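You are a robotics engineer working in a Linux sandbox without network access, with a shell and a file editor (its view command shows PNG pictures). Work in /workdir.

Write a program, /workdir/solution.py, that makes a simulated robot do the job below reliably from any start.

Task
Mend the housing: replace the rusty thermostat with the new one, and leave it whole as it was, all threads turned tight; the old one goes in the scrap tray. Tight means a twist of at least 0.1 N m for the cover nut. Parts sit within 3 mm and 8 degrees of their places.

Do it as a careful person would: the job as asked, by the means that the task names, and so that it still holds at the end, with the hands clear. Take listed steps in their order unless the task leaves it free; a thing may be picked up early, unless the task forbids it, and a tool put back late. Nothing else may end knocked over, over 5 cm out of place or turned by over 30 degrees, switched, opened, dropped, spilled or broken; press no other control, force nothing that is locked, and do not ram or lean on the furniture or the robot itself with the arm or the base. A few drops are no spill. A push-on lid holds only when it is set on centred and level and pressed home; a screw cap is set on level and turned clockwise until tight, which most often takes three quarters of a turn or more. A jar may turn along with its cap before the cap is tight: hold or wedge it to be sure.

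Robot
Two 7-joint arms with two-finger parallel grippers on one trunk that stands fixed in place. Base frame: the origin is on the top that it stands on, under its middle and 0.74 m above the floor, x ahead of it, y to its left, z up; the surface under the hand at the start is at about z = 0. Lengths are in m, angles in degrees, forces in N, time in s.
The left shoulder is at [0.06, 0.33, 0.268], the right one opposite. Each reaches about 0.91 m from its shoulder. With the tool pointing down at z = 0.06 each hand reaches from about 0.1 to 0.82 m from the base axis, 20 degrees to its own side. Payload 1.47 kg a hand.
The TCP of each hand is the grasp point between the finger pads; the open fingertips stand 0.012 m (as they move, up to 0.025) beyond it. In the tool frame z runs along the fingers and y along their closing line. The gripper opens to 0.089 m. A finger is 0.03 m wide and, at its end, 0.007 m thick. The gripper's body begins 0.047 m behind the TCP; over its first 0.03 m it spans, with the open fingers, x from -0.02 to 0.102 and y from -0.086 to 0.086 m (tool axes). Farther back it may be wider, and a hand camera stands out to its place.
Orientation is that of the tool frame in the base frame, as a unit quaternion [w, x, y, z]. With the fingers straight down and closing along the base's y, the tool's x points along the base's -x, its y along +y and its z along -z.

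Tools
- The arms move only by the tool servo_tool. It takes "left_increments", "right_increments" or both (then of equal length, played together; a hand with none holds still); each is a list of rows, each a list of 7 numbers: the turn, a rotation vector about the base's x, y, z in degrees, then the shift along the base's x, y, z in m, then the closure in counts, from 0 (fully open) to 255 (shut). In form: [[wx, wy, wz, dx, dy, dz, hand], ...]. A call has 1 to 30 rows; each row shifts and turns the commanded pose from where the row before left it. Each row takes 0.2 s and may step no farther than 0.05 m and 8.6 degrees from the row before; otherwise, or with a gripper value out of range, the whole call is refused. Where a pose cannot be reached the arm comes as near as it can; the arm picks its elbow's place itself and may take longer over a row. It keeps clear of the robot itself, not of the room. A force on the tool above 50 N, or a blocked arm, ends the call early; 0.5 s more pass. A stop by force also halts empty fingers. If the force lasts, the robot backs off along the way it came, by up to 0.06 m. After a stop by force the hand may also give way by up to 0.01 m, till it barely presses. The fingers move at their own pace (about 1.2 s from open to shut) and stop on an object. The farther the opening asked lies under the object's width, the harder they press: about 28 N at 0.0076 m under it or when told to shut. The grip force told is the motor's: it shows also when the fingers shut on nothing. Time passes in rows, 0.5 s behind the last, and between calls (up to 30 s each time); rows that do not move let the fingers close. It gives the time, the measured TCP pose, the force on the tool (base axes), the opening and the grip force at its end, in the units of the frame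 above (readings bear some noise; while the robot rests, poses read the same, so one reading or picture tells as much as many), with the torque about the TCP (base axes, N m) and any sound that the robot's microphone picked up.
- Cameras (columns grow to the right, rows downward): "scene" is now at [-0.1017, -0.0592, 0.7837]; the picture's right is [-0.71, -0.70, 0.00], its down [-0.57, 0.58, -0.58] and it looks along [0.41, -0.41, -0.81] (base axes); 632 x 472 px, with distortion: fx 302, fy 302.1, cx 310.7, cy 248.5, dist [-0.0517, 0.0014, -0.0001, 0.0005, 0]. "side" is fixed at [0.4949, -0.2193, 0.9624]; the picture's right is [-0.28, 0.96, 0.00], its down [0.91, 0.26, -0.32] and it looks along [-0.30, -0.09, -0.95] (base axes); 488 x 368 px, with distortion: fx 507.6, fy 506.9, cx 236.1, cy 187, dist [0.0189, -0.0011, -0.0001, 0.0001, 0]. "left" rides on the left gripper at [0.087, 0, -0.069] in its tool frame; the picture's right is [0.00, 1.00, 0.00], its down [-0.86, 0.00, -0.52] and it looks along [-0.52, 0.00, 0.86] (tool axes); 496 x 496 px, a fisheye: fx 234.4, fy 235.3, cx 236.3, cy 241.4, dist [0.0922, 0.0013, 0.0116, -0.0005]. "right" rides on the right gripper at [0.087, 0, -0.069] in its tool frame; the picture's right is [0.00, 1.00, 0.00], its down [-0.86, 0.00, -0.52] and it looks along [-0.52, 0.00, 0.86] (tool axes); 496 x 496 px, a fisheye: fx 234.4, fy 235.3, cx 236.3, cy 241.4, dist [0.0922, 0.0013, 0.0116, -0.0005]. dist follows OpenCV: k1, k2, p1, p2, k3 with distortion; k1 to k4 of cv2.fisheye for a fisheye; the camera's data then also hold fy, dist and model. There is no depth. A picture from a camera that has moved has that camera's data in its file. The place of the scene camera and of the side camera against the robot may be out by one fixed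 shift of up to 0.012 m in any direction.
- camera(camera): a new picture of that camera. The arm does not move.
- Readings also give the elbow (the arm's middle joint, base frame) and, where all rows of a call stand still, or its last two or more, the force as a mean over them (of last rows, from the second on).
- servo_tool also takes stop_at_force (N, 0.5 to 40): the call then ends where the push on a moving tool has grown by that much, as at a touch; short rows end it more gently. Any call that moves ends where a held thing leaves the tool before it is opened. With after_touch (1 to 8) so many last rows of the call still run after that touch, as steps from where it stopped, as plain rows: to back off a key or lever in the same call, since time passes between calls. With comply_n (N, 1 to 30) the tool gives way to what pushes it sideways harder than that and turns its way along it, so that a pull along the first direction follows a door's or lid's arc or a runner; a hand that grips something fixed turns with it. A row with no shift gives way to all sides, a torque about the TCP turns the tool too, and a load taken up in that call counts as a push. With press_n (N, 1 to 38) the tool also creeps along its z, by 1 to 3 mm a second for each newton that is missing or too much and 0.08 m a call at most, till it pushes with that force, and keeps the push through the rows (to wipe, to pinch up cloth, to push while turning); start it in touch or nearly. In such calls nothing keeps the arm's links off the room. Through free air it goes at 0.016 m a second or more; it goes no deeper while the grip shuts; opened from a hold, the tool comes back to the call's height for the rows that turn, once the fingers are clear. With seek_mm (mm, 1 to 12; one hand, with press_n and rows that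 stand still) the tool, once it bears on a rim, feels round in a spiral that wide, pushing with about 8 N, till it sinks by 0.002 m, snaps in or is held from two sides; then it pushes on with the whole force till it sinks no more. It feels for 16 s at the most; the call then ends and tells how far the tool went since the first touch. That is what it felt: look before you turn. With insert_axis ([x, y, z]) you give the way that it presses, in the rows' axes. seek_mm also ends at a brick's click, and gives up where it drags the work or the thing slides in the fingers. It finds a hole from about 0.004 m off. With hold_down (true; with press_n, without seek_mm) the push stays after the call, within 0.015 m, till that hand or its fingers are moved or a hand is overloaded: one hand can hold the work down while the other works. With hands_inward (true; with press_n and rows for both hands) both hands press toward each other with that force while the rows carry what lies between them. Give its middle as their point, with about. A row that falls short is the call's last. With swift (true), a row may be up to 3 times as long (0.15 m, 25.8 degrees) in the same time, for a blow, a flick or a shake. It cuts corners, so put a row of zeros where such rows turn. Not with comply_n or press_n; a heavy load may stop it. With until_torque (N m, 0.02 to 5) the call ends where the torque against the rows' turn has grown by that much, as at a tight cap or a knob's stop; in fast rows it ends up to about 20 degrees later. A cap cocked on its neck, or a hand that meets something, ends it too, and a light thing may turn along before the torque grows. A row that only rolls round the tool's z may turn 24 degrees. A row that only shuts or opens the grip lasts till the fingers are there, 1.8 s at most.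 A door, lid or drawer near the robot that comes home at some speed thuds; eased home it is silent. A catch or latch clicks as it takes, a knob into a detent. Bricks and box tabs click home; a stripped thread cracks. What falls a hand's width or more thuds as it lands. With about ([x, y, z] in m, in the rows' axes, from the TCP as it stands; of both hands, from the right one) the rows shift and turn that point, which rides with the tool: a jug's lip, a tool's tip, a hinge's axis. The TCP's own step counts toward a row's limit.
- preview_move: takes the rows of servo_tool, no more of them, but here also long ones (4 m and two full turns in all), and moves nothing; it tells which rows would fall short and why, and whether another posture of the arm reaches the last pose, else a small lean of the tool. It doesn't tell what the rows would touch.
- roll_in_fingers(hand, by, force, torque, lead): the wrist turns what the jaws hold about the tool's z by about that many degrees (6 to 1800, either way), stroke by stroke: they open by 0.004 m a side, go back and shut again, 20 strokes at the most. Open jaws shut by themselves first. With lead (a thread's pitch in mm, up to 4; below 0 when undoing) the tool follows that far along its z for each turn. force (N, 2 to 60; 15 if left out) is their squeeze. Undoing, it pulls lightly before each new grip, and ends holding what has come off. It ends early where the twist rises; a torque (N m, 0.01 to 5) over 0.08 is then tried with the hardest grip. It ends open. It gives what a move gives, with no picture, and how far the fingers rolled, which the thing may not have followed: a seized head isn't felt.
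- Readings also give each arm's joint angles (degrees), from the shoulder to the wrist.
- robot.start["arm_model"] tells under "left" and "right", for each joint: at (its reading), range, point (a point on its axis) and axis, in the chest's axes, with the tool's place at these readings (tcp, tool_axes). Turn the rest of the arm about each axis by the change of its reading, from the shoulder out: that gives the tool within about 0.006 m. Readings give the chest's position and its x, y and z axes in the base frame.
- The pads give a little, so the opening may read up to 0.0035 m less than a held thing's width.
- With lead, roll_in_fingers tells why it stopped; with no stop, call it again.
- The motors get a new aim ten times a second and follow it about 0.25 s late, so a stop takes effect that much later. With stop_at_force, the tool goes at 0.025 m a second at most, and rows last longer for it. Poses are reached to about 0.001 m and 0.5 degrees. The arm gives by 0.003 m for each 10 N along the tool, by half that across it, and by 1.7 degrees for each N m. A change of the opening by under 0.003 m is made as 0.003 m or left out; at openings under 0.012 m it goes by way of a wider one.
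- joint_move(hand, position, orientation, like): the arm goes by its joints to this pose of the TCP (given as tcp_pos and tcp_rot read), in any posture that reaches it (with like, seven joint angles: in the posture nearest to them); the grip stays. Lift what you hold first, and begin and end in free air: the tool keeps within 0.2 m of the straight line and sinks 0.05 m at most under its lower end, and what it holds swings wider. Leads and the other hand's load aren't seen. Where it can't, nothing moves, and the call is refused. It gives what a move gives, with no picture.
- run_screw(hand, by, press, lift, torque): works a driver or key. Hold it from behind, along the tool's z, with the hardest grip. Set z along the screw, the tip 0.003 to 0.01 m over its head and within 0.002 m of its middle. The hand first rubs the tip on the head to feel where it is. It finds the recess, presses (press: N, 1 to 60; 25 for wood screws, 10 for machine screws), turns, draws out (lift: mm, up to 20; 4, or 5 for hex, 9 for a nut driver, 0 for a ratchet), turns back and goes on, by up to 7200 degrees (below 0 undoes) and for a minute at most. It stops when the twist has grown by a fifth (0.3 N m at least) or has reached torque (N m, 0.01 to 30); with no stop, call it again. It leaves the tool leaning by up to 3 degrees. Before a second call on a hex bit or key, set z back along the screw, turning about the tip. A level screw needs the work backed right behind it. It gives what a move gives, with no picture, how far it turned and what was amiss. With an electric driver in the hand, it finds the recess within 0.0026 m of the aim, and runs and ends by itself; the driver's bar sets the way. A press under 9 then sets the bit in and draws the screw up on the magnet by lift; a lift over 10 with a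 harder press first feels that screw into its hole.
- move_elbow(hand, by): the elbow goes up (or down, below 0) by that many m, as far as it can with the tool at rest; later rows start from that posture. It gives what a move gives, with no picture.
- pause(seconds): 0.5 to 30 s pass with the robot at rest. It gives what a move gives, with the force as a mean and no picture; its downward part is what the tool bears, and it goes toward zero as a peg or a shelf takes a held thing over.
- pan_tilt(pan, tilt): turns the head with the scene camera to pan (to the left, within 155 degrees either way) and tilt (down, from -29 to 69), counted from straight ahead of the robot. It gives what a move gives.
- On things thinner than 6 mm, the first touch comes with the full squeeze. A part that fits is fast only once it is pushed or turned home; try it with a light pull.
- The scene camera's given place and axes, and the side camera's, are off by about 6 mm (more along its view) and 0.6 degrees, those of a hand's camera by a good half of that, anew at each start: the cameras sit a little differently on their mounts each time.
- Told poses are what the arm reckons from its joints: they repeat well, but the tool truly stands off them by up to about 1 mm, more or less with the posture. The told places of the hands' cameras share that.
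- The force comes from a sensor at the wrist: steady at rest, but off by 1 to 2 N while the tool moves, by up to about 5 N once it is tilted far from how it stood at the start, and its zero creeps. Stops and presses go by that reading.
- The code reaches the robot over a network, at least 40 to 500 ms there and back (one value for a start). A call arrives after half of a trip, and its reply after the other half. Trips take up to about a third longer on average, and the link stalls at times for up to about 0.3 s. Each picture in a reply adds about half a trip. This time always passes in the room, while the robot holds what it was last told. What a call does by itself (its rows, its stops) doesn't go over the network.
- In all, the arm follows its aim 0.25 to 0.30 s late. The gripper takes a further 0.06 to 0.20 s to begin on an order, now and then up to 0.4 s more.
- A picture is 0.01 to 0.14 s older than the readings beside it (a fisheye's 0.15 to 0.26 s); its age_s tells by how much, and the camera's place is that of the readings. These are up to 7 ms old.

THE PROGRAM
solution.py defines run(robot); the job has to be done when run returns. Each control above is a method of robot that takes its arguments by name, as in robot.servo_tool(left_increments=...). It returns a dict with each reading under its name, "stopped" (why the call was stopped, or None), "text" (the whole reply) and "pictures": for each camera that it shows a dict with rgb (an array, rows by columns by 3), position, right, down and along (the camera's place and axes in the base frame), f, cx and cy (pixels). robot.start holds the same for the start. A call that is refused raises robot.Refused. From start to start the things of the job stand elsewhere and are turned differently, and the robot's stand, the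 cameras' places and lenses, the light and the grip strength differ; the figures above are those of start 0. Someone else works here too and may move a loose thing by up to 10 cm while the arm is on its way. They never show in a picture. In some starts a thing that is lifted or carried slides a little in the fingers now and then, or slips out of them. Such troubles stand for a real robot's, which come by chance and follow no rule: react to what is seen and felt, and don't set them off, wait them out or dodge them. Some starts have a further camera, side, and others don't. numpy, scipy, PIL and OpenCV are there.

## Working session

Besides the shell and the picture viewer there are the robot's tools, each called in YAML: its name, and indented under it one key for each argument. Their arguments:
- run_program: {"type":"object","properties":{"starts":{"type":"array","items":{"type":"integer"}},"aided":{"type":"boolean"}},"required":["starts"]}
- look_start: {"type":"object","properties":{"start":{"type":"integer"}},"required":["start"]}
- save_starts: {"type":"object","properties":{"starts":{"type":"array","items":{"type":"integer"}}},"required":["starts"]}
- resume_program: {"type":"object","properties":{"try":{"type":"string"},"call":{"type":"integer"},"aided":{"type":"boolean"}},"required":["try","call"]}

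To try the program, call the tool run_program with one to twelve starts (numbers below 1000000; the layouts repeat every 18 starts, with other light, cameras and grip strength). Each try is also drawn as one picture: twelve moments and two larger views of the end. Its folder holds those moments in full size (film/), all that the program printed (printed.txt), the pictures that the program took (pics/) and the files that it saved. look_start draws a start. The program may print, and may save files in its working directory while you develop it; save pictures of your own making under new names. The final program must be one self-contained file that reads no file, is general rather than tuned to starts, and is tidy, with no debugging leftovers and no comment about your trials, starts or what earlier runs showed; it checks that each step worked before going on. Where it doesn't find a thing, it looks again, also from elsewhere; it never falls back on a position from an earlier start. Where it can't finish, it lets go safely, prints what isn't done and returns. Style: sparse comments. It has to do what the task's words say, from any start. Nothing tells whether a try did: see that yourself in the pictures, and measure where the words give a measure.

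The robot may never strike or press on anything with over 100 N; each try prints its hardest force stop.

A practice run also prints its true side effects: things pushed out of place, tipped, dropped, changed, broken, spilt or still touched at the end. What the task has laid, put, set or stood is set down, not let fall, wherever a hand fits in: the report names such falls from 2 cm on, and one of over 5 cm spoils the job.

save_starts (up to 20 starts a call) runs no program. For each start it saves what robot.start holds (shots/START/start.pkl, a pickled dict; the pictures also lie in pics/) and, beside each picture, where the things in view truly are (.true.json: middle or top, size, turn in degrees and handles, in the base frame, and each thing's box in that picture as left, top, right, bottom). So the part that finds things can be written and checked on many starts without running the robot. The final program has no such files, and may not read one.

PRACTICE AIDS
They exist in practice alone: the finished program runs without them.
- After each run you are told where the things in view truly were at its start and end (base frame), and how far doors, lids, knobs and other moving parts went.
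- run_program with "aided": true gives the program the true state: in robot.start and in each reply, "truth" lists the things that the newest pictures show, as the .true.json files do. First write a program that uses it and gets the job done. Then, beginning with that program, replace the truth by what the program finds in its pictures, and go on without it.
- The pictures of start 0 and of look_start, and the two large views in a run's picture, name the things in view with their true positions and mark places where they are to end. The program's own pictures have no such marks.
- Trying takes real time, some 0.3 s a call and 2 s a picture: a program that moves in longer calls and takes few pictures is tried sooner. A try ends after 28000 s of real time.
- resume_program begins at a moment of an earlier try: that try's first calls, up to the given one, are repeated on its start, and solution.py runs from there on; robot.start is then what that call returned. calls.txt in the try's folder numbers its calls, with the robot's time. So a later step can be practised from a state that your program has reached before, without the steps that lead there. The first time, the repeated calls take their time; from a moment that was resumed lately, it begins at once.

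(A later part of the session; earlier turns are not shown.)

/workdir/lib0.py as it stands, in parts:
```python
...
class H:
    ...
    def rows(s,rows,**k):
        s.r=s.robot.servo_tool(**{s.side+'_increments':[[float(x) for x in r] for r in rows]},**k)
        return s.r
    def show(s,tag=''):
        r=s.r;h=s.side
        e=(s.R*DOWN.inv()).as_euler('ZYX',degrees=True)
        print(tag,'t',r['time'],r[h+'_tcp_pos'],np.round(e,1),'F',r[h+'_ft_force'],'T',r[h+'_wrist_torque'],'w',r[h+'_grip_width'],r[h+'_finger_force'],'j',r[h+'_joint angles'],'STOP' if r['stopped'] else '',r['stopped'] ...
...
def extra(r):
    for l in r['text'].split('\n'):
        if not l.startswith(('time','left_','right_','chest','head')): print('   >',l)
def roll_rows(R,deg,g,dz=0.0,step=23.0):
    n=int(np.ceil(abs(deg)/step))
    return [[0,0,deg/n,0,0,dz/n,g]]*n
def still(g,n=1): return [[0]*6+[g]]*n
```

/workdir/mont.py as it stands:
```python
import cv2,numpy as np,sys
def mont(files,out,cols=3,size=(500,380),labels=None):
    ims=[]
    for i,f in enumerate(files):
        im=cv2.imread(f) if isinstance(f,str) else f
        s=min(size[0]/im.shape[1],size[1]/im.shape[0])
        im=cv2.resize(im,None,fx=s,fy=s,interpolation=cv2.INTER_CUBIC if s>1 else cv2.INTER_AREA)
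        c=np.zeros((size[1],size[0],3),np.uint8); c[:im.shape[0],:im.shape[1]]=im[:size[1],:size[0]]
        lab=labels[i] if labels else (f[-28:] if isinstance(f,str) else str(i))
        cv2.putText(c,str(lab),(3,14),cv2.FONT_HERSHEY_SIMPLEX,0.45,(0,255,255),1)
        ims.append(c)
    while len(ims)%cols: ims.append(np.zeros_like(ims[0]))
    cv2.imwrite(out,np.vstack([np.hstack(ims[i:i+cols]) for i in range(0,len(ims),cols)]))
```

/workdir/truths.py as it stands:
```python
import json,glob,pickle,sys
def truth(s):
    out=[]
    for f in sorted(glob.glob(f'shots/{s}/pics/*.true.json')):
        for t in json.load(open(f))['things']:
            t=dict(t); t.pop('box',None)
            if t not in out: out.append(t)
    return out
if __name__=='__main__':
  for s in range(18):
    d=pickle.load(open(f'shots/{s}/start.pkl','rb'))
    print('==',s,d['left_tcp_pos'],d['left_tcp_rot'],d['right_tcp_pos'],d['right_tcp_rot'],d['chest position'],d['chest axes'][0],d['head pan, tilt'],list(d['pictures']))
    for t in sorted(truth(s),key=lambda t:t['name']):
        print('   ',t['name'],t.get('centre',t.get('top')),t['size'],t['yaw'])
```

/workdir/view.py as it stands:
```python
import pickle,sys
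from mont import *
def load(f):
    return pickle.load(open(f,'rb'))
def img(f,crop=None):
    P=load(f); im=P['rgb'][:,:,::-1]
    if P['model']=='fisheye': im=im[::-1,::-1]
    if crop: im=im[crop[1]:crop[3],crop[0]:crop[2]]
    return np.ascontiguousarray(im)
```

resume_program:
  try: "008_start1"
  call: 178
  aided: true

```text
start 1: the program ran to its end; ended at 405 s after 47 calls; force stops 0; side effects: none; picture: runs/009_start1/film.png
truly, at the start (base frame, m): new thermostat middle [0.329, 0.091, 0.025], turned 167.0 degrees; outlet cover middle [0.26, -0.02, 0.093], turned -90.0 degrees; cover nut middle [0.26, 0.028, 0.099], turned -90.0 degrees; cover nut middle [0.26, -0.068, 0.099], turned -90.0 degrees; rusty thermostat middle [0.26, -0.02, 0.057], turned -90.0 degrees; stat scrap top [0.209, -0.229, 0.004], turned -92.0 degrees; thermostat housing leaflet middle [0.497, 0.053, 0.133], turned -84.0 degrees; scrap tray middle [0.209, -0.229, 0.018], turned -92.0 degrees
truly, at the end (base frame, m): new thermostat middle [0.26, -0.02, 0.057], turned -90.0 degrees; outlet cover middle [0.259, -0.019, 0.093], turned -90.0 degrees; cover nut middle [0.331, -0.22, 0.007], turned 90.0 degrees; cover nut middle [0.26, -0.068, 0.105], turned -145.0 degrees; rusty thermostat middle [0.21, -0.229, 0.028], turned 180.0 degrees; stat scrap top [0.209, -0.229, 0.004], turned -92.0 degrees; scrap tray middle [0.209, -0.229, 0.018], turned -92.0 degrees; thermostat housing leaflet middle [0.497, 0.053, 0.133], turned -84.0 degrees; blue banded camshaft middle [0.319, 0.52, 0.033], turned -90.0 degrees; red banded camshaft middle [0.383, 0.52, 0.033], turned -90.0 degrees; bearing bridge middle [0.257, 0.563, 0.009], turned 0.0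 degrees; bearing bridge middle [0.207, 0.563, 0.009], turned 0.0 degrees
.4] T [0.04, 0.07, 0.0] w 0.0 22.9 j [115.3, -40.4, -61.5, 150.6, -41.5, 58.9, -35.0]  
   T [0.26, -0.068, 0.105] -145.0 0 [0.099, 0.112]
more t 396.4 [0.2599, -0.0692, 0.1357] [-62.9   0.3   0.2] F [0.1, -0.1, -0.2] T [0.01, 0.05, -0.01] w 0.0 22.3 j [115.2, -40.3, -61.4, 150.6, -41.5, 58.9, -32.1]  
   T [0.26, -0.068, 0.105] -145.0 0 [0.099, 0.112]
more t 397.3 [0.2602, -0.0693, 0.1357] [-66.    0.2   0.1] F [0.5, -0.3, 0.0] T [0.05, 0.08, -0.01] w 0.0 22.4 j [114.6, -39.6, -61.0, 150.6, -40.8, 58.4, -29.5]  
   T [0.26, -0.068, 0.105] -145.0 0 [0.099, 0.112]
more t 398.1 [0.2601, -0.069, 0.1358] [-69.1   0.3   0.2] F [0.1, -0.2, -0.3] T [0.02, 0.03, -0.02] w 0.0 22.7 j [114.0, -39.0, -60.4, 150.7, -40.1, 57.9, -26.9]  
   T [0.26, -0.068, 0.105] -145.0 0 [0.099, 0.112]
more t 398.9 [0.2601, -0.0688, 0.1358] [-72.    0.3   0.2] F [0.1, -0.2, -0.1] T [0.01, 0.02, -0.01] w 0.0 23.0 j [113.4, -38.3, -59.9, 150.8, -39.4, 57.4, -24.4]  
   T [0.26, -0.068, 0.105] -145.0 0 [0.099, 0.112]
more t 399.8 [0.2601, -0.069, 0.1357] [-75.    0.1   0.2] F [0.2, -0.2, -0.3] T [0.02, 0.03, -0.01] w 0.0 22.6 j [112.8, -37.7, -59.4, 150.9, -38.8, 57.0, -21.9]  
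   T [0.26, -0.068, 0.105] -145.0 0 [0.099, 0.112]
more t 400.6 [0.26, -0.0689, 0.1357] [-77.9   0.1   0.2] F [0.1, -0.3, -0.4] T [0.05, 0.01, -0.01] w 0.0 22.6 j [112.2, -37.1, -58.9, 150.9, -38.2, 56.6, -19.6]  
   T [0.26, -0.068, 0.105] -145.0 0 [0.099, 0.112]
more t 401.5 [0.26, -0.0689, 0.1357] [-80.9   0.2   0.1] F [0.4, -0.1, -0.4] T [0.01, 0.07, 0.0] w 0.0 22.9 j [112.4, -37.3, -59.1, 150.9, -38.4, 56.8, -16.5]  
   T [0.26, -0.068, 0.105] -145.0 0 [0.099, 0.112]
more t 402.3 [0.2601, -0.069, 0.1358] [-84.    0.2   0.1] F [0.1, -0.2, -0.5] T [0.03, 0.02, 0.0] w 0.0 22.6 j [111.7, -36.7, -58.5, 151.0, -37.7, 56.3, -13.8]  
   T [0.26, -0.068, 0.105] -145.0 0 [0.099, 0.112]
more t 403.1 [0.2601, -0.0689, 0.1357] [-86.8   0.2   0.1] F [0.1, -0.5, 0.0] T [0.08, 0.02, -0.01] w 0.0 22.7 j [111.1, -36.1, -58.0, 151.1, -37.0, 55.9, -11.5]  
   T [0.26, -0.068, 0.105] -145.0 0 [0.099, 0.112]
more t 404.0 [0.2601, -0.0688, 0.1357] [-89.8   0.2   0.1] F [0.2, 0.1, -0.4] T [-0.01, 0.04, -0.02] w 0.0 22.6 j [110.5, -35.6, -57.4, 151.1, -36.4, 55.6, -9.0]  
   T [0.26, -0.068, 0.105] -145.0 0 [0.099, 0.112]
more t 404.8 [0.2602, -0.0688, 0.1358] [-92.9   0.2   0.2] F [0.2, -0.3, -0.2] T [0.03, 0.04, -0.01] w 0.0 22.5 j [109.8, -35.0, -56.8, 151.2, -35.8, 55.2, -6.4]  
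   T [0.26, -0.068, 0.105] -145.0 0 [0.099, 0.112]
```

```bash
cd /workdir; cat runs/009*/printed.txt | sed 's/j \[[^]]*\]//; s/STOP.*/STOP/' | awk '/^   T/{printf "%s\n",$0;next}{printf "%s",$0}' | cut -c1-220
```

```text
(0, 0)[ 0.2599 -0.0686  0.1395] t 347.1 [0.2598, -0.0683, 0.1291] [-0.3  0.3 -0. ] F [0.1, -0.3, 0.0] T [0.07, 0.03, 0.0] w 0.0127 27.9  STOP   T [0.26, -0.068, 0.106] 90.0 0 [0.1, 0.113]
(0, 0.001)[ 0.2601 -0.0671  0.1399] t 351.5 [0.2597, -0.068, 0.1319] [-0.3  0.3 -0.1] F [0.1, -0.8, -0.2] T [0.03, 0.0, 0.01] w 0.0132 27.9  STOP   T [0.26, -0.068, 0.106] 90.0 0 [0.1, 0.113]
(0, 0.002)[ 0.2601 -0.067   0.1398] t 355.5 [0.2599, -0.0681, 0.133] [-0.3  0.3 -0.2] F [-0.4, -3.1, 1.1] T [-0.02, 0.01, -0.02] w 0.0127 27.9  STOP   T [0.26, -0.068, 0.106] 90.0 0 [0.1, 0.113]
(0, 0.003)[ 0.26   -0.0653  0.1398] t 359.7 [0.2603, -0.0654, 0.1348] [-0.3  0.3 -0. ] F [0.2, -0.6, 0.2] T [0.05, 0.03, 0.0] w 0.0127 28.1  STOP   T [0.26, -0.065, 0.108] 90.0 0 [0.101, 0.114]
(0, -0.001)[ 0.2597 -0.0695  0.1395] t 363.6 [0.2603, -0.0687, 0.1364] [-0.3  0.3 -0. ] F [0.3, -1.3, 2.9] T [0.02, 0.04, -0.01] w 0.0 21.9  STOP   T [0.26, -0.068, 0.106] 90.0 0 [0.1, 0.113]
(0, -0.002)[ 0.2599 -0.0714  0.1386] t 366.9 [0.2603, -0.0709, 0.1363] [-0.3  0.3 -0. ] F [0.1, -0.2, 0.1] T [0.03, 0.05, -0.01] w 0.0 21.7  STOP   T [0.26, -0.068, 0.106] 90.0 0 [0.1, 0.113]
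(0.002, 0)[ 0.2619 -0.0695  0.1403] t 370.5 [0.2622, -0.0689, 0.1364] [-0.3  0.3 -0. ] F [-0.1, -0.2, 0.3] T [0.05, 0.05, -0.02] w 0.0 22.4  STOP   T [0.26, -0.068, 0.106] 90.0 0 [0.1, 0.113]
(-0.002, 0)[ 0.2579 -0.0686  0.1398] t 374.4 [0.258, -0.0685, 0.1363] [-0.3  0.3 -0. ] F [0.4, 0.0, 0.5] T [0.01, 0.09, -0.01] w 0.0 22.1  STOP   T [0.26, -0.068, 0.106] 90.0 0 [0.1, 0.113]
on t 377.4 [0.2597, -0.069, 0.1363] [-0.3  0.3 -0. ] F [0.0, -0.7, 0.6] T [0.09, 0.04, 0.0] w 0.0 21.7  STOP   T [0.26, -0.068, 0.106] 90.0 0 [0.1, 0.113]
turn t 379.9 [0.2601, -0.0687, 0.1364] [179.3   0.3  -0. ] F [0.6, -1.5, 3.5] T [0.01, 0.03, 0.01] w 0.0 22.0      T [0.26, -0.068, 0.106] 3.0 0 [0.099, 0.112]
turn t 386.1 [0.2599, -0.0688, 0.136] [ 1.794e+02  1.000e-01 -0.000e+00] F [0.0, -1.1, 3.4] T [0.03, 0.01, 0.0] w 0.0 21.7      T [0.26, -0.068, 0.105] -120.0 0 [0.099, 0.112]
turn t 391.5 [0.26, -0.0688, 0.1356] [-45.    0.3   0.2] F [0.2, 0.7, 1.7] T [0.06, 0.08, -0.01] w 0.0 22.7  STOP   T [0.26, -0.068, 0.105] -145.0 0 [0.099, 0.112]
   > right joints allow a turn about the tool's z of: [250.0, -140.0]   > stopped in row 4 (right hand): the held thing left the tool; the commanded pose is now the measured onemore t 392.3 [0.2597, -0.069, 0.1356] [-47.
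more t 393.1 [0.2599, -0.0692, 0.1356] [-51.    0.2   0.2] F [0.5, -0.1, 0.1] T [0.01, 0.05, -0.01] w 0.0 22.6      T [0.26, -0.068, 0.105] -145.0 0 [0.099, 0.112]
more t 394.0 [0.2598, -0.0692, 0.1356] [-53.7   0.2   0.2] F [0.2, -0.1, -0.3] T [0.02, 0.04, 0.0] w 0.0 22.9      T [0.26, -0.068, 0.105] -145.0 0 [0.099, 0.112]
more t 394.8 [0.2598, -0.069, 0.1357] [-56.8   0.4   0.2] F [0.5, -0.3, -0.2] T [0.03, 0.09, -0.01] w 0.0 22.9      T [0.26, -0.068, 0.105] -145.0 0 [0.099, 0.112]
more t 395.6 [0.26, -0.0691, 0.1357] [-59.9   0.3   0.2] F [0.3, -0.3, -0.4] T [0.04, 0.07, 0.0] w 0.0 22.9      T [0.26, -0.068, 0.105] -145.0 0 [0.099, 0.112]
more t 396.4 [0.2599, -0.0692, 0.1357] [-62.9   0.3   0.2] F [0.1, -0.1, -0.2] T [0.01, 0.05, -0.01] w 0.0 22.3      T [0.26, -0.068, 0.105] -145.0 0 [0.099, 0.112]
more t 397.3 [0.2602, -0.0693, 0.1357] [-66.    0.2   0.1] F [0.5, -0.3, 0.0] T [0.05, 0.08, -0.01] w 0.0 22.4      T [0.26, -0.068, 0.105] -145.0 0 [0.099, 0.112]
more t 398.1 [0.2601, -0.069, 0.1358] [-69.1   0.3   0.2] F [0.1, -0.2, -0.3] T [0.02, 0.03, -0.02] w 0.0 22.7      T [0.26, -0.068, 0.105] -145.0 0 [0.099, 0.112]
more t 398.9 [0.2601, -0.0688, 0.1358] [-72.    0.3   0.2] F [0.1, -0.2, -0.1] T [0.01, 0.02, -0.01] w 0.0 23.0      T [0.26, -0.068, 0.105] -145.0 0 [0.099, 0.112]
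more t 399.8 [0.2601, -0.069, 0.1357] [-75.    0.1   0.2] F [0.2, -0.2, -0.3] T [0.02, 0.03, -0.01] w 0.0 22.6      T [0.26, -0.068, 0.105] -145.0 0 [0.099, 0.112]
more t 400.6 [0.26, -0.0689, 0.1357] [-77.9   0.1   0.2] F [0.1, -0.3, -0.4] T [0.05, 0.01, -0.01] w 0.0 22.6      T [0.26, -0.068, 0.105] -145.0 0 [0.099, 0.112]
more t 401.5 [0.26, -0.0689, 0.1357] [-80.9   0.2   0.1] F [0.4, -0.1, -0.4] T [0.01, 0.07, 0.0] w 0.0 22.9      T [0.26, -0.068, 0.105] -145.0 0 [0.099, 0.112]
more t 402.3 [0.2601, -0.069, 0.1358] [-84.    0.2   0.1] F [0.1, -0.2, -0.5] T [0.03, 0.02, 0.0] w 0.0 22.6      T [0.26, -0.068, 0.105] -145.0 0 [0.099, 0.112]
more t 403.1 [0.2601, -0.0689, 0.1357] [-86.8   0.2   0.1] F [0.1, -0.5, 0.0] T [0.08, 0.02, -0.01] w 0.0 22.7      T [0.26, -0.068, 0.105] -145.0 0 [0.099, 0.112]
more t 404.0 [0.2601, -0.0688, 0.1357] [-89.8   0.2   0.1] F [0.2, 0.1, -0.4] T [-0.01, 0.04, -0.02] w 0.0 22.6      T [0.26, -0.068, 0.105] -145.0 0 [0.099, 0.112]
more t 404.8 [0.2602, -0.0688, 0.1358] [-92.9   0.2   0.2] F [0.2, -0.3, -0.2] T [0.03, 0.04, -0.01] w 0.0 22.5      T [0.26, -0.068, 0.105] -145.0 0 [0.099, 0.112]
```

```bash
cd /workdir
cat >> lib0.py <<'E'
_LOG=open('log.txt','w')
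def print(*a):
    _LOG.write(' '.join(str(x) for x in a)+'\n'); _LOG.flush()
E
cat lib0.py > solution.py; cat >> solution.py <<'E'
def tn(r):
    for t in r['truth']:
        if t['name']=='cover nut' and t['centre'][2]>0.05: print('   T',t['centre'],t['yaw'],t['tilt'],t['foot_top_z'])
def run(robot):
    R=H(robot,'right'); R.r=robot.pause(seconds=0.5); R.g=255
    R.rows([[0,0,0,0,0,-0.001,255]]*16,stop_at_force=4); R.show('on'); tn(R.r)
    for i in range(16):
        R.rows(still(255)+roll_rows(R,-180,255,-0.000625,step=23 if i<10 else 8),until_torque=0.08); R.show('turn'); tn(R.r)
        if R.r['stopped']: extra(R.r); break
        R.rows(still(190)+roll_rows(R,180,190,-0.002 if i==0 else 0, step=8 if i==0 else 23))
    for i in range(14):
        R.rows(roll_rows(R,-3,255)); R.show('more'); tn(R.r); 
        if 'sound' in R.r['text']: extra(R.r)
    R.rows(still(190)); R.show('open'); tn(R.r)
    for i in range(5):
        R.rows([[0,0,0,0,0,-0.001,190]]+still(255)); R.show('deeper'); tn(R.r)
        R.rows(still(190))
E
```

```text
(no output)
```

resume_program:
  try: "008_start1"
  call: 178
  aided: true

```text
start 1: the program ran to its end; ended at 457 s after 50 calls; force stops 0; side effects: stat cover is still touched; picture: runs/010_start1/film.png
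truly, at the start (base frame, m): new thermostat middle [0.329, 0.091, 0.025], turned 167.0 degrees; outlet cover middle [0.26, -0.02, 0.093], turned -90.0 degrees; cover nut middle [0.26, 0.028, 0.099], turned -90.0 degrees; cover nut middle [0.26, -0.068, 0.099], turned -90.0 degrees; rusty thermostat middle [0.26, -0.02, 0.057], turned -90.0 degrees; stat scrap top [0.209, -0.229, 0.004], turned -92.0 degrees; thermostat housing leaflet middle [0.497, 0.053, 0.133], turned -84.0 degrees; scrap tray middle [0.209, -0.229, 0.018], turned -92.0 degrees
truly, at the end (base frame, m): outlet cover middle [0.259, -0.019, 0.093], turned -90.0 degrees; cover nut middle [0.331, -0.22, 0.007], turned 90.0 degrees; cover nut middle [0.26, -0.068, 0.099], turned 83.0 degrees; rusty thermostat middle [0.21, -0.229, 0.028], turned 180.0 degrees; stat scrap top [0.209, -0.229, 0.004], turned -92.0 degrees; scrap tray middle [0.209, -0.229, 0.018], turned -92.0 degrees; thermostat housing leaflet middle [0.497, 0.053, 0.133], turned -84.0 degrees; flange nut middle [0.257, 0.401, 0.007], turned -90.0 degrees; flange nut middle [0.207, 0.401, 0.007], turned -90.0 degrees; flange nut middle [0.257, 0.447, 0.007], turned -90.0 degrees; flange nut middle [0.207, 0.447, 0.007], turned -90.0 degrees; blue banded camshaft middle [0.319, 0.52, 0.033], turned -90.0 degrees; red banded camshaft middle [0.383, 0.52, 0.033], turned -90.0 degrees; bearing bridge middle [0.257, 0.563, 0.009], turned 0.0 degrees; bearing bridge middle [0.207, 0.563, 0.009], turned 0.0 degrees
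```

```bash
cd /workdir; cat runs/010*/log.txt | sed 's/j \[[^]]*\]//; s/STOP.*/STOP/' | awk '/^   T/{printf "%s\n",$0;next}{printf "%s",$0}' | cut -c1-420
```

```text
on t 346.2 [0.2598, -0.0682, 0.1289] [-0.3  0.3 -0. ] F [0.3, -0.3, 0.2] T [0.08, 0.04, 0.01] w 0.0127 28.3  STOP   T [0.26, -0.068, 0.106] 90.0 0 [0.1, 0.113]
turn t 348.8 [0.261, -0.0682, 0.1287] [179.4   0.5  -0.3] F [3.3, -0.3, 2.1] T [-0.02, -0.05, 0.02] w 0.0127 28.2      T [0.26, -0.068, 0.105] -91.0 0 [0.099, 0.112]
turn t 358.3 [0.2606, -0.0679, 0.1255] [ 1.797e+02  2.000e-01 -1.000e-01] F [1.8, 2.2, -0.3] T [0.18, 0.02, 0.01] w 0.0127 27.7      T [0.26, -0.068, 0.105] 90.0 0 [0.098, 0.111]
turn t 365.1 [0.2611, -0.0683, 0.1248] [179.3   0.5  -0.2] F [3.3, 1.5, -0.4] T [0.06, 0.0, 0.01] w 0.0127 27.6      T [0.26, -0.068, 0.104] -91.0 0 [0.098, 0.111]
turn t 370.9 [0.2603, -0.0683, 0.124] [179.7   0.3  -0.2] F [0.3, 2.1, 2.0] T [0.03, 0.1, -0.01] w 0.0127 28.0      T [0.26, -0.068, 0.104] 90.0 0 [0.097, 0.11]
turn t 377.0 [0.2607, -0.0683, 0.1233] [ 1.797e+02  5.000e-01 -1.000e-01] F [2.7, 1.1, 2.4] T [0.04, -0.01, 0.0] w 0.0127 28.4      T [0.26, -0.068, 0.103] -90.0 0 [0.096, 0.109]
turn t 383.4 [0.2611, -0.0682, 0.1228] [179.7   0.5  -0.2] F [2.6, 0.9, 2.2] T [0.07, 0.02, 0.01] w 0.0127 27.9      T [0.26, -0.068, 0.102] 90.0 0 [0.096, 0.109]
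turn t 390.1 [0.2603, -0.0682, 0.1222] [ 1.795e+02  5.000e-01 -1.000e-01] F [0.2, 3.3, 2.2] T [-0.03, 0.06, 0.0] w 0.0127 27.6      T [0.26, -0.068, 0.102] -91.0 0 [0.095, 0.108]
turn t 397.0 [0.2606, -0.0683, 0.1216] [179.7   0.2  -0.2] F [0.3, 2.6, 2.2] T [0.01, 0.06, 0.0] w 0.0127 27.9      T [0.26, -0.068, 0.101] 90.0 0 [0.094, 0.108]
turn t 402.7 [0.2606, -0.0683, 0.1209] [179.5   0.3  -0.2] F [2.9, 0.2, 3.0] T [0.03, 0.02, 0.0] w 0.0127 27.6      T [0.26, -0.068, 0.1] -91.0 0 [0.094, 0.107]
turn t 408.5 [0.2601, -0.068, 0.1202] [ 1.797e+02  3.000e-01 -1.000e-01] F [-1.5, -2.9, 6.4] T [-0.03, 0.06, 0.01] w 0.0127 28.0      T [0.26, -0.068, 0.1] 90.0 0 [0.093, 0.106]
turn t 418.4 [0.2606, -0.0682, 0.1197] [179.7   0.5  -0.2] F [0.4, 2.8, 1.9] T [0.0, 0.06, 0.0] w 0.0127 28.2      T [0.26, -0.068, 0.099] -90.0 0 [0.093, 0.106]
turn t 428.9 [0.2604, -0.0681, 0.1192] [180.    0.5  -0.2] F [0.9, 1.7, -0.2] T [0.07, 0.02, -0.06] w 0.0132 27.9  STOP   T [0.26, -0.068, 0.099] 90.0 0 [0.092, 0.105]
   > right joints allow a turn about the tool's z of: [120.0, -280.0]   > stopped in row 24 (right hand): the torque grew by the amount asked; the commanded pose is now the measured onemore t 429.8 [0.2604, -0.068, 0.1192] [177.7   0.5  -0.2] F [0.8, 0.4, -0.2] T [-0.02, 0.01, 0.16] w 0.0132 27.7      T [0.26, -0.068, 0.099] 88.0 0 [0.092, 0.105]
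more t 430.6 [0.2605, -0.068, 0.1192] [ 1.748e+02  6.000e-01 -1.000e-01] F [0.5, 0.2, -0.2] T [0.09, 0.0, 0.09] w 0.0132 27.9      T [0.26, -0.068, 0.099] 86.0 0 [0.092, 0.105]
more t 431.4 [0.2605, -0.068, 0.1192] [ 1.717e+02  4.000e-01 -1.000e-01] F [0.3, 0.0, -0.1] T [0.03, -0.02, 0.24] w 0.0132 28.2      T [0.26, -0.068, 0.099] 84.0 0 [0.092, 0.105]
more t 432.2 [0.2603, -0.068, 0.1192] [168.7   0.5  -0. ] F [-0.1, -0.2, -0.2] T [0.05, -0.01, 0.28] w 0.0135 28.1      T [0.26, -0.068, 0.099] 83.0 0 [0.092, 0.105]
more t 433.1 [0.2603, -0.068, 0.1192] [ 1.659e+02  5.000e-01 -1.000e-01] F [0.3, -0.2, -0.1] T [0.06, 0.04, 0.23] w 0.0135 27.5      T [0.26, -0.068, 0.099] 83.0 0 [0.092, 0.105]
more t 433.9 [0.2601, -0.0679, 0.1192] [162.8   0.5   0. ] F [-0.1, 0.0, 0.0] T [-0.03, 0.09, 0.2] w 0.014 27.7      T [0.26, -0.068, 0.099] 83.0 0 [0.092, 0.105]
more t 434.7 [0.2602, -0.0679, 0.1192] [159.5   0.5   0. ] F [0.1, 0.0, -0.3] T [0.02, 0.08, 0.21] w 0.0145 27.9      T [0.26, -0.068, 0.099] 83.0 0 [0.092, 0.105]
more t 435.6 [0.26, -0.068, 0.1192] [156.7   0.6  -0.5] F [0.4, -0.3, -0.2] T [0.01, 0.02, 0.15] w 0.0145 28.0      T [0.26, -0.068, 0.099] 82.0 0 [0.092, 0.105]
more t 436.6 [0.2599, -0.0679, 0.1192] [153.8   0.5  -0.4] F [0.3, -0.2, 0.0] T [0.01, 0.04, 0.18] w 0.0147 28.3      T [0.26, -0.068, 0.099] 82.0 0 [0.092, 0.105]
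more t 437.4 [0.26, -0.0679, 0.1192] [150.7   0.6  -0.4] F [0.8, 0.1, 0.0] T [-0.02, 0.05, 0.16] w 0.0147 27.6      T [0.26, -0.068, 0.099] 82.0 0 [0.092, 0.105]
more t 438.2 [0.2598, -0.0679, 0.1192] [147.4   0.6  -0.3] F [0.2, 0.7, -0.5] T [-0.03, 0.06, 0.07] w 0.0147 28.3      T [0.26, -0.068, 0.099] 82.0 0 [0.092, 0.105]
more t 439.1 [0.2602, -0.068, 0.1192] [144.4   0.5  -0.2] F [-2.4, 1.2, -0.2] T [0.07, 0.1, 0.08] w 0.0147 28.2      T [0.26, -0.068, 0.099] 82.0 0 [0.092, 0.105]
more t 439.9 [0.2605, -0.0681, 0.1191] [141.6   0.5  -0. ] F [0.2, -0.5, -0.1] T [0.04, 0.03, 0.11] w 0.0147 28.2      T [0.26, -0.068, 0.099] 82.0 0 [0.092, 0.105]
more t 440.7 [0.2604, -0.0681, 0.1191] [ 1.387e+02  5.000e-01 -1.000e-01] F [0.2, 0.3, -0.1] T [-0.04, 0.12, 0.03] w 0.0147 28.1      T [0.26, -0.068, 0.099] 82.0 0 [0.092, 0.105]
open t 441.9 [0.2604, -0.0681, 0.119] [ 1.382e+02  5.000e-01 -1.000e-01] F [0.5, 0.0, -0.2] T [0.0, 0.09, 0.0] w 0.0227 0.2      T [0.26, -0.068, 0.099] 82.0 0 [0.092, 0.105]
deeper t 443.4 [0.2604, -0.068, 0.1186] [1.382e+02 5.000e-01 1.000e-01] F [-0.2, -0.6, 1.6] T [0.02, 0.06, -0.02] w 0.0147 28.0      T [0.26, -0.068, 0.099] 82.0 0 [0.092, 0.105]
deeper t 446.0 [0.2602, -0.0681, 0.1187] [1.382e+02 5.000e-01 1.000e-01] F [-1.0, -1.7, 4.1] T [-0.03, 0.1, -0.02] w 0.0147 28.3      T [0.26, -0.068, 0.099] 82.0 0 [0.092, 0.105]
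deeper t 449.1 [0.2601, -0.068, 0.1187] [138.1   0.5   0. ] F [-1.8, -3.0, 6.4] T [-0.02, 0.11, -0.02] w 0.0147 27.7      T [0.26, -0.068, 0.099] 82.0 0 [0.092, 0.105]
deeper t 452.2 [0.26, -0.0679, 0.1184] [1.385e+02 4.000e-01 1.000e-01] F [-2.0, -3.0, 7.5] T [-0.04, 0.09, -0.02] w 0.0147 27.4      T [0.26, -0.068, 0.099] 82.0 0 [0.092, 0.105]
deeper t 455.6 [0.2602, -0.0682, 0.114] [138.5   0.3  -0.5] F [0.6, 0.7, 0.2] T [0.02, 0.04, -0.01] w 0.0195 28.0      T [0.26, -0.068, 0.099] 82.0 0 [0.092, 0.105]
```

save_starts:
  starts: [18,19,20,21,22,23,24,25,26,27,28,29,30,31,32,33,34,35,36,37]

```text
shots/18: start.pkl, pics/000_scene.true.json, pics/000_right.true.json, pics/000_left.true.json, pics/000_side.true.json
shots/19: start.pkl, pics/000_scene.true.json, pics/000_right.true.json, pics/000_left.true.json, pics/000_side.true.json
shots/20: start.pkl, pics/000_scene.true.json, pics/000_right.true.json, pics/000_left.true.json, pics/000_side.true.json
shots/21: start.pkl, pics/000_scene.true.json, pics/000_right.true.json, pics/000_left.true.json, pics/000_side.true.json
shots/22: start.pkl, pics/000_scene.true.json, pics/000_right.true.json, pics/000_left.true.json, pics/000_side.true.json
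shots/23: start.pkl, pics/000_scene.true.json, pics/000_right.true.json, pics/000_left.true.json, pics/000_side.true.json
shots/24: start.pkl, pics/000_scene.true.json, pics/000_right.true.json, pics/000_left.true.json, pics/000_side.true.json
shots/25: start.pkl, pics/000_scene.true.json, pics/000_right.true.json, pics/000_left.true.json, pics/000_side.true.json
shots/26: start.pkl, pics/000_scene.true.json, pics/000_right.true.json, pics/000_left.true.json, pics/000_side.true.json
shots/27: start.pkl, pics/000_scene.true.json, pics/000_right.true.json, pics/000_left.true.json, pics/000_side.true.json
shots/28: start.pkl, pics/000_scene.true.json, pics/000_right.true.json, pics/000_left.true.json, pics/000_side.true.json
shots/29: start.pkl, pics/000_scene.true.json, pics/000_right.true.json, pics/000_left.true.json, pics/000_side.true.json
shots/30: start.pkl, pics/000_scene.true.json, pics/000_right.true.json, pics/000_left.true.json, pics/000_side.true.json
shots/31: start.pkl, pics/000_scene.true.json, pics/000_right.true.json, pics/000_left.true.json, pics/000_side.true.json
shots/32: start.pkl, pics/000_scene.true.json, pics/000_right.true.json, pics/000_left.true.json, pics/000_side.true.json
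shots/33: start.pkl, pics/000_scene.true.json, pics/000_right.true.json, pics/000_left.true.json, pics/000_side.true.json
shots/34: start.pkl, pics/000_scene.true.json, pics/000_right.true.json, pics/000_left.true.json, pics/000_side.true.json
shots/35: start.pkl, pics/000_scene.true.json, pics/000_right.true.json, pics/000_left.true.json, pics/000_side.true.json
shots/36: start.pkl, pics/000_scene.true.json, pics/000_right.true.json, pics/000_left.true.json, pics/000_side.true.json
shots/37: start.pkl, pics/000_scene.true.json, pics/000_right.true.json, pics/000_left.true.json, pics/000_side.true.json
```

save_starts:
  starts: [38,39,40,41,42,43,44,45,46,47,48,49,50,51,52,53,54,55,56,57]

```text
shots/38: start.pkl, pics/000_scene.true.json, pics/000_right.true.json, pics/000_left.true.json, pics/000_side.true.json
shots/39: start.pkl, pics/000_scene.true.json, pics/000_right.true.json, pics/000_left.true.json, pics/000_side.true.json
shots/40: start.pkl, pics/000_scene.true.json, pics/000_right.true.json, pics/000_left.true.json, pics/000_side.true.json
shots/41: start.pkl, pics/000_scene.true.json, pics/000_right.true.json, pics/000_left.true.json, pics/000_side.true.json
shots/42: start.pkl, pics/000_scene.true.json, pics/000_right.true.json, pics/000_left.true.json, pics/000_side.true.json
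shots/43: start.pkl, pics/000_scene.true.json, pics/000_right.true.json, pics/000_left.true.json, pics/000_side.true.json
shots/44: start.pkl, pics/000_scene.true.json, pics/000_right.true.json, pics/000_left.true.json, pics/000_side.true.json
shots/45: start.pkl, pics/000_scene.true.json, pics/000_right.true.json, pics/000_left.true.json, pics/000_side.true.json
shots/46: start.pkl, pics/000_scene.true.json, pics/000_right.true.json, pics/000_left.true.json, pics/000_side.true.json
shots/47: start.pkl, pics/000_scene.true.json, pics/000_right.true.json, pics/000_left.true.json, pics/000_side.true.json
shots/48: start.pkl, pics/000_scene.true.json, pics/000_right.true.json, pics/000_left.true.json, pics/000_side.true.json
shots/49: start.pkl, pics/000_scene.true.json, pics/000_right.true.json, pics/000_left.true.json, pics/000_side.true.json
shots/50: start.pkl, pics/000_scene.true.json, pics/000_right.true.json, pics/000_left.true.json, pics/000_side.true.json
shots/51: start.pkl, pics/000_scene.true.json, pics/000_right.true.json, pics/000_left.true.json, pics/000_side.true.json
shots/52: start.pkl, pics/000_scene.true.json, pics/000_right.true.json, pics/000_left.true.json, pics/000_side.true.json
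shots/53: start.pkl, pics/000_scene.true.json, pics/000_right.true.json, pics/000_left.true.json, pics/000_side.true.json
shots/54: start.pkl, pics/000_scene.true.json, pics/000_right.true.json, pics/000_left.true.json, pics/000_side.true.json
shots/55: start.pkl, pics/000_scene.true.json, pics/000_right.true.json, pics/000_left.true.json, pics/000_side.true.json
shots/56: start.pkl, pics/000_scene.true.json, pics/000_right.true.json, pics/000_left.true.json, pics/000_side.true.json
shots/57: start.pkl, pics/000_scene.true.json, pics/000_right.true.json, pics/000_left.true.json, pics/000_side.true.json
```

```bash
cd /workdir; python3 -c "
from view import *
from truths import *
rows=[]
for s in range(58):
    d=load(f'shots/{s}/start.pkl')
    for c in ('left','right'):
        P=d['pictures'][c]; im=P['rgb']; h,w=im.shape[:2]
        g=im[int(.02*h):int(.45*h),int(.15*w):int(.85*w)].astype(float)
        lap=np.abs(cv2.Laplacian(g.mean(2),cv2.CV_64F))
        rows.append((g.mean(),s,c,im.shape[:2],P['f'],P['model'],np.round(g.mean((0,1))),round(float(np.median(lap)),1),P['age_s']))
rows.sort()
for r in rows[:4]+rows[-4:]: print(r)
print(sorted(set((r[3],r[5]) for r in rows)), min(r[4] for r in rows), max(r[4] for r in rows))
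cast=sorted(rows,key=lambda r:r[6][0]/r[6][2]); noise=sorted(rows,key=lambda r:r[7])
sel=rows[:3]+rows[-3:]+cast[:2]+cast[-2:]+noise[:1]+noise[-1:]
mont([np.ascontiguousarray(load(f'shots/{r[1]}/start.pkl')['pictures'][r[2]]['rgb'][::-1,::-1,::-1][90:]) for r in sel],'tmp/a.png',cols=4,size=(400,330),labels=[f'{r[1]} {r[2]}' for r in sel])
for s in (1,19,37,55):
    print(s,[(t['centre'],t['yaw']) for t in truth(s) if t['name'] in('new thermostat','outlet cover')], load(f'shots/{s}/start.pkl')['right_tcp_pos'])
from scipy.spatial.transform import Rotation as Rot
for s in range(0,50,10):
    d=load(f'shots/{s}/start.pkl'); P=d['pictures']['right']; q=d['right_tcp_rot']; R=Rot.from_quat(q[1:]+q[:1]).inv()
    print(R.apply(P['position']-d['right_tcp_pos']).round(4),R.apply(P['along']).round(3),P['cx'],P['cy'],P['dist'])
"
```

```text
(np.float64(112.0399956907), 15, 'right', (496, 496), 234.4, 'fisheye', array([139., 110.,  86.]), 1.3, 0.221)
(np.float64(113.64353111224828), 3, 'right', (496, 496), 234.4, 'fisheye', array([146., 112.,  83.]), 2.3, 0.197)
(np.float64(113.64816809861115), 35, 'right', (496, 496), 234.4, 'fisheye', array([145., 110.,  86.]), 2.3, 0.242)
(np.float64(116.37361182184635), 41, 'right', (496, 496), 234.4, 'fisheye', array([151., 113.,  86.]), 3.3, 0.201)
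(np.float64(174.99879698708108), 48, 'left', (496, 496), 234.4, 'fisheye', array([205., 175., 145.]), 4.0, 0.227)
(np.float64(177.50004039968758), 1, 'left', (496, 496), 234.4, 'fisheye', array([206., 177., 150.]), 2.3, 0.219)
(np.float64(184.28435095657483), 27, 'left', (496, 496), 234.4, 'fisheye', array([207., 184., 162.]), 2.0, 0.247)
(np.float64(192.2136649698798), 28, 'left', (496, 496), 234.4, 'fisheye', array([205., 194., 177.]), 3.7, 0.21)
[((496, 496), 'fisheye')] 234.4 234.4
1 [([0.329, 0.091, 0.025], 167.0), ([0.26, -0.02, 0.093], -90.0)] [0.3873, -0.2535, 0.2945]
19 [([0.329, 0.091, 0.025], 167.0), ([0.26, -0.02, 0.093], -90.0)] [0.4356, -0.2632, 0.3289]
37 [([0.329, 0.091, 0.025], 167.0), ([0.26, -0.02, 0.093], -90.0)] [0.3958, -0.2398, 0.2907]
55 [([0.329, 0.091, 0.025], 167.0), ([0.26, -0.02, 0.093], -90.0)] [0.4204, -0.1938, 0.2974]
[ 0.087   0.0001 -0.0703] [-0.518 -0.001  0.856] 236.3 241.4 [ 0.0922  0.0013  0.0116 -0.0005]
[ 0.087  -0.0001 -0.0705] [-0.517 -0.002  0.856] 236.3 241.4 [ 0.0922  0.0013  0.0116 -0.0005]
[ 0.0873  0.0002 -0.0703] [-0.518 -0.002  0.855] 236.3 241.4 [ 0.0922  0.0013  0.0116 -0.0005]
[ 0.0869  0.     -0.0704] [-0.516 -0.002  0.857] 236.3 241.4 [ 0.0922  0.0013  0.0116 -0.0005]
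[ 0.087  -0.0002 -0.0703] [-0.517  0.002  0.856] 236.3 241.4 [ 0.0922  0.0013  0.0116 -0.0005]
```

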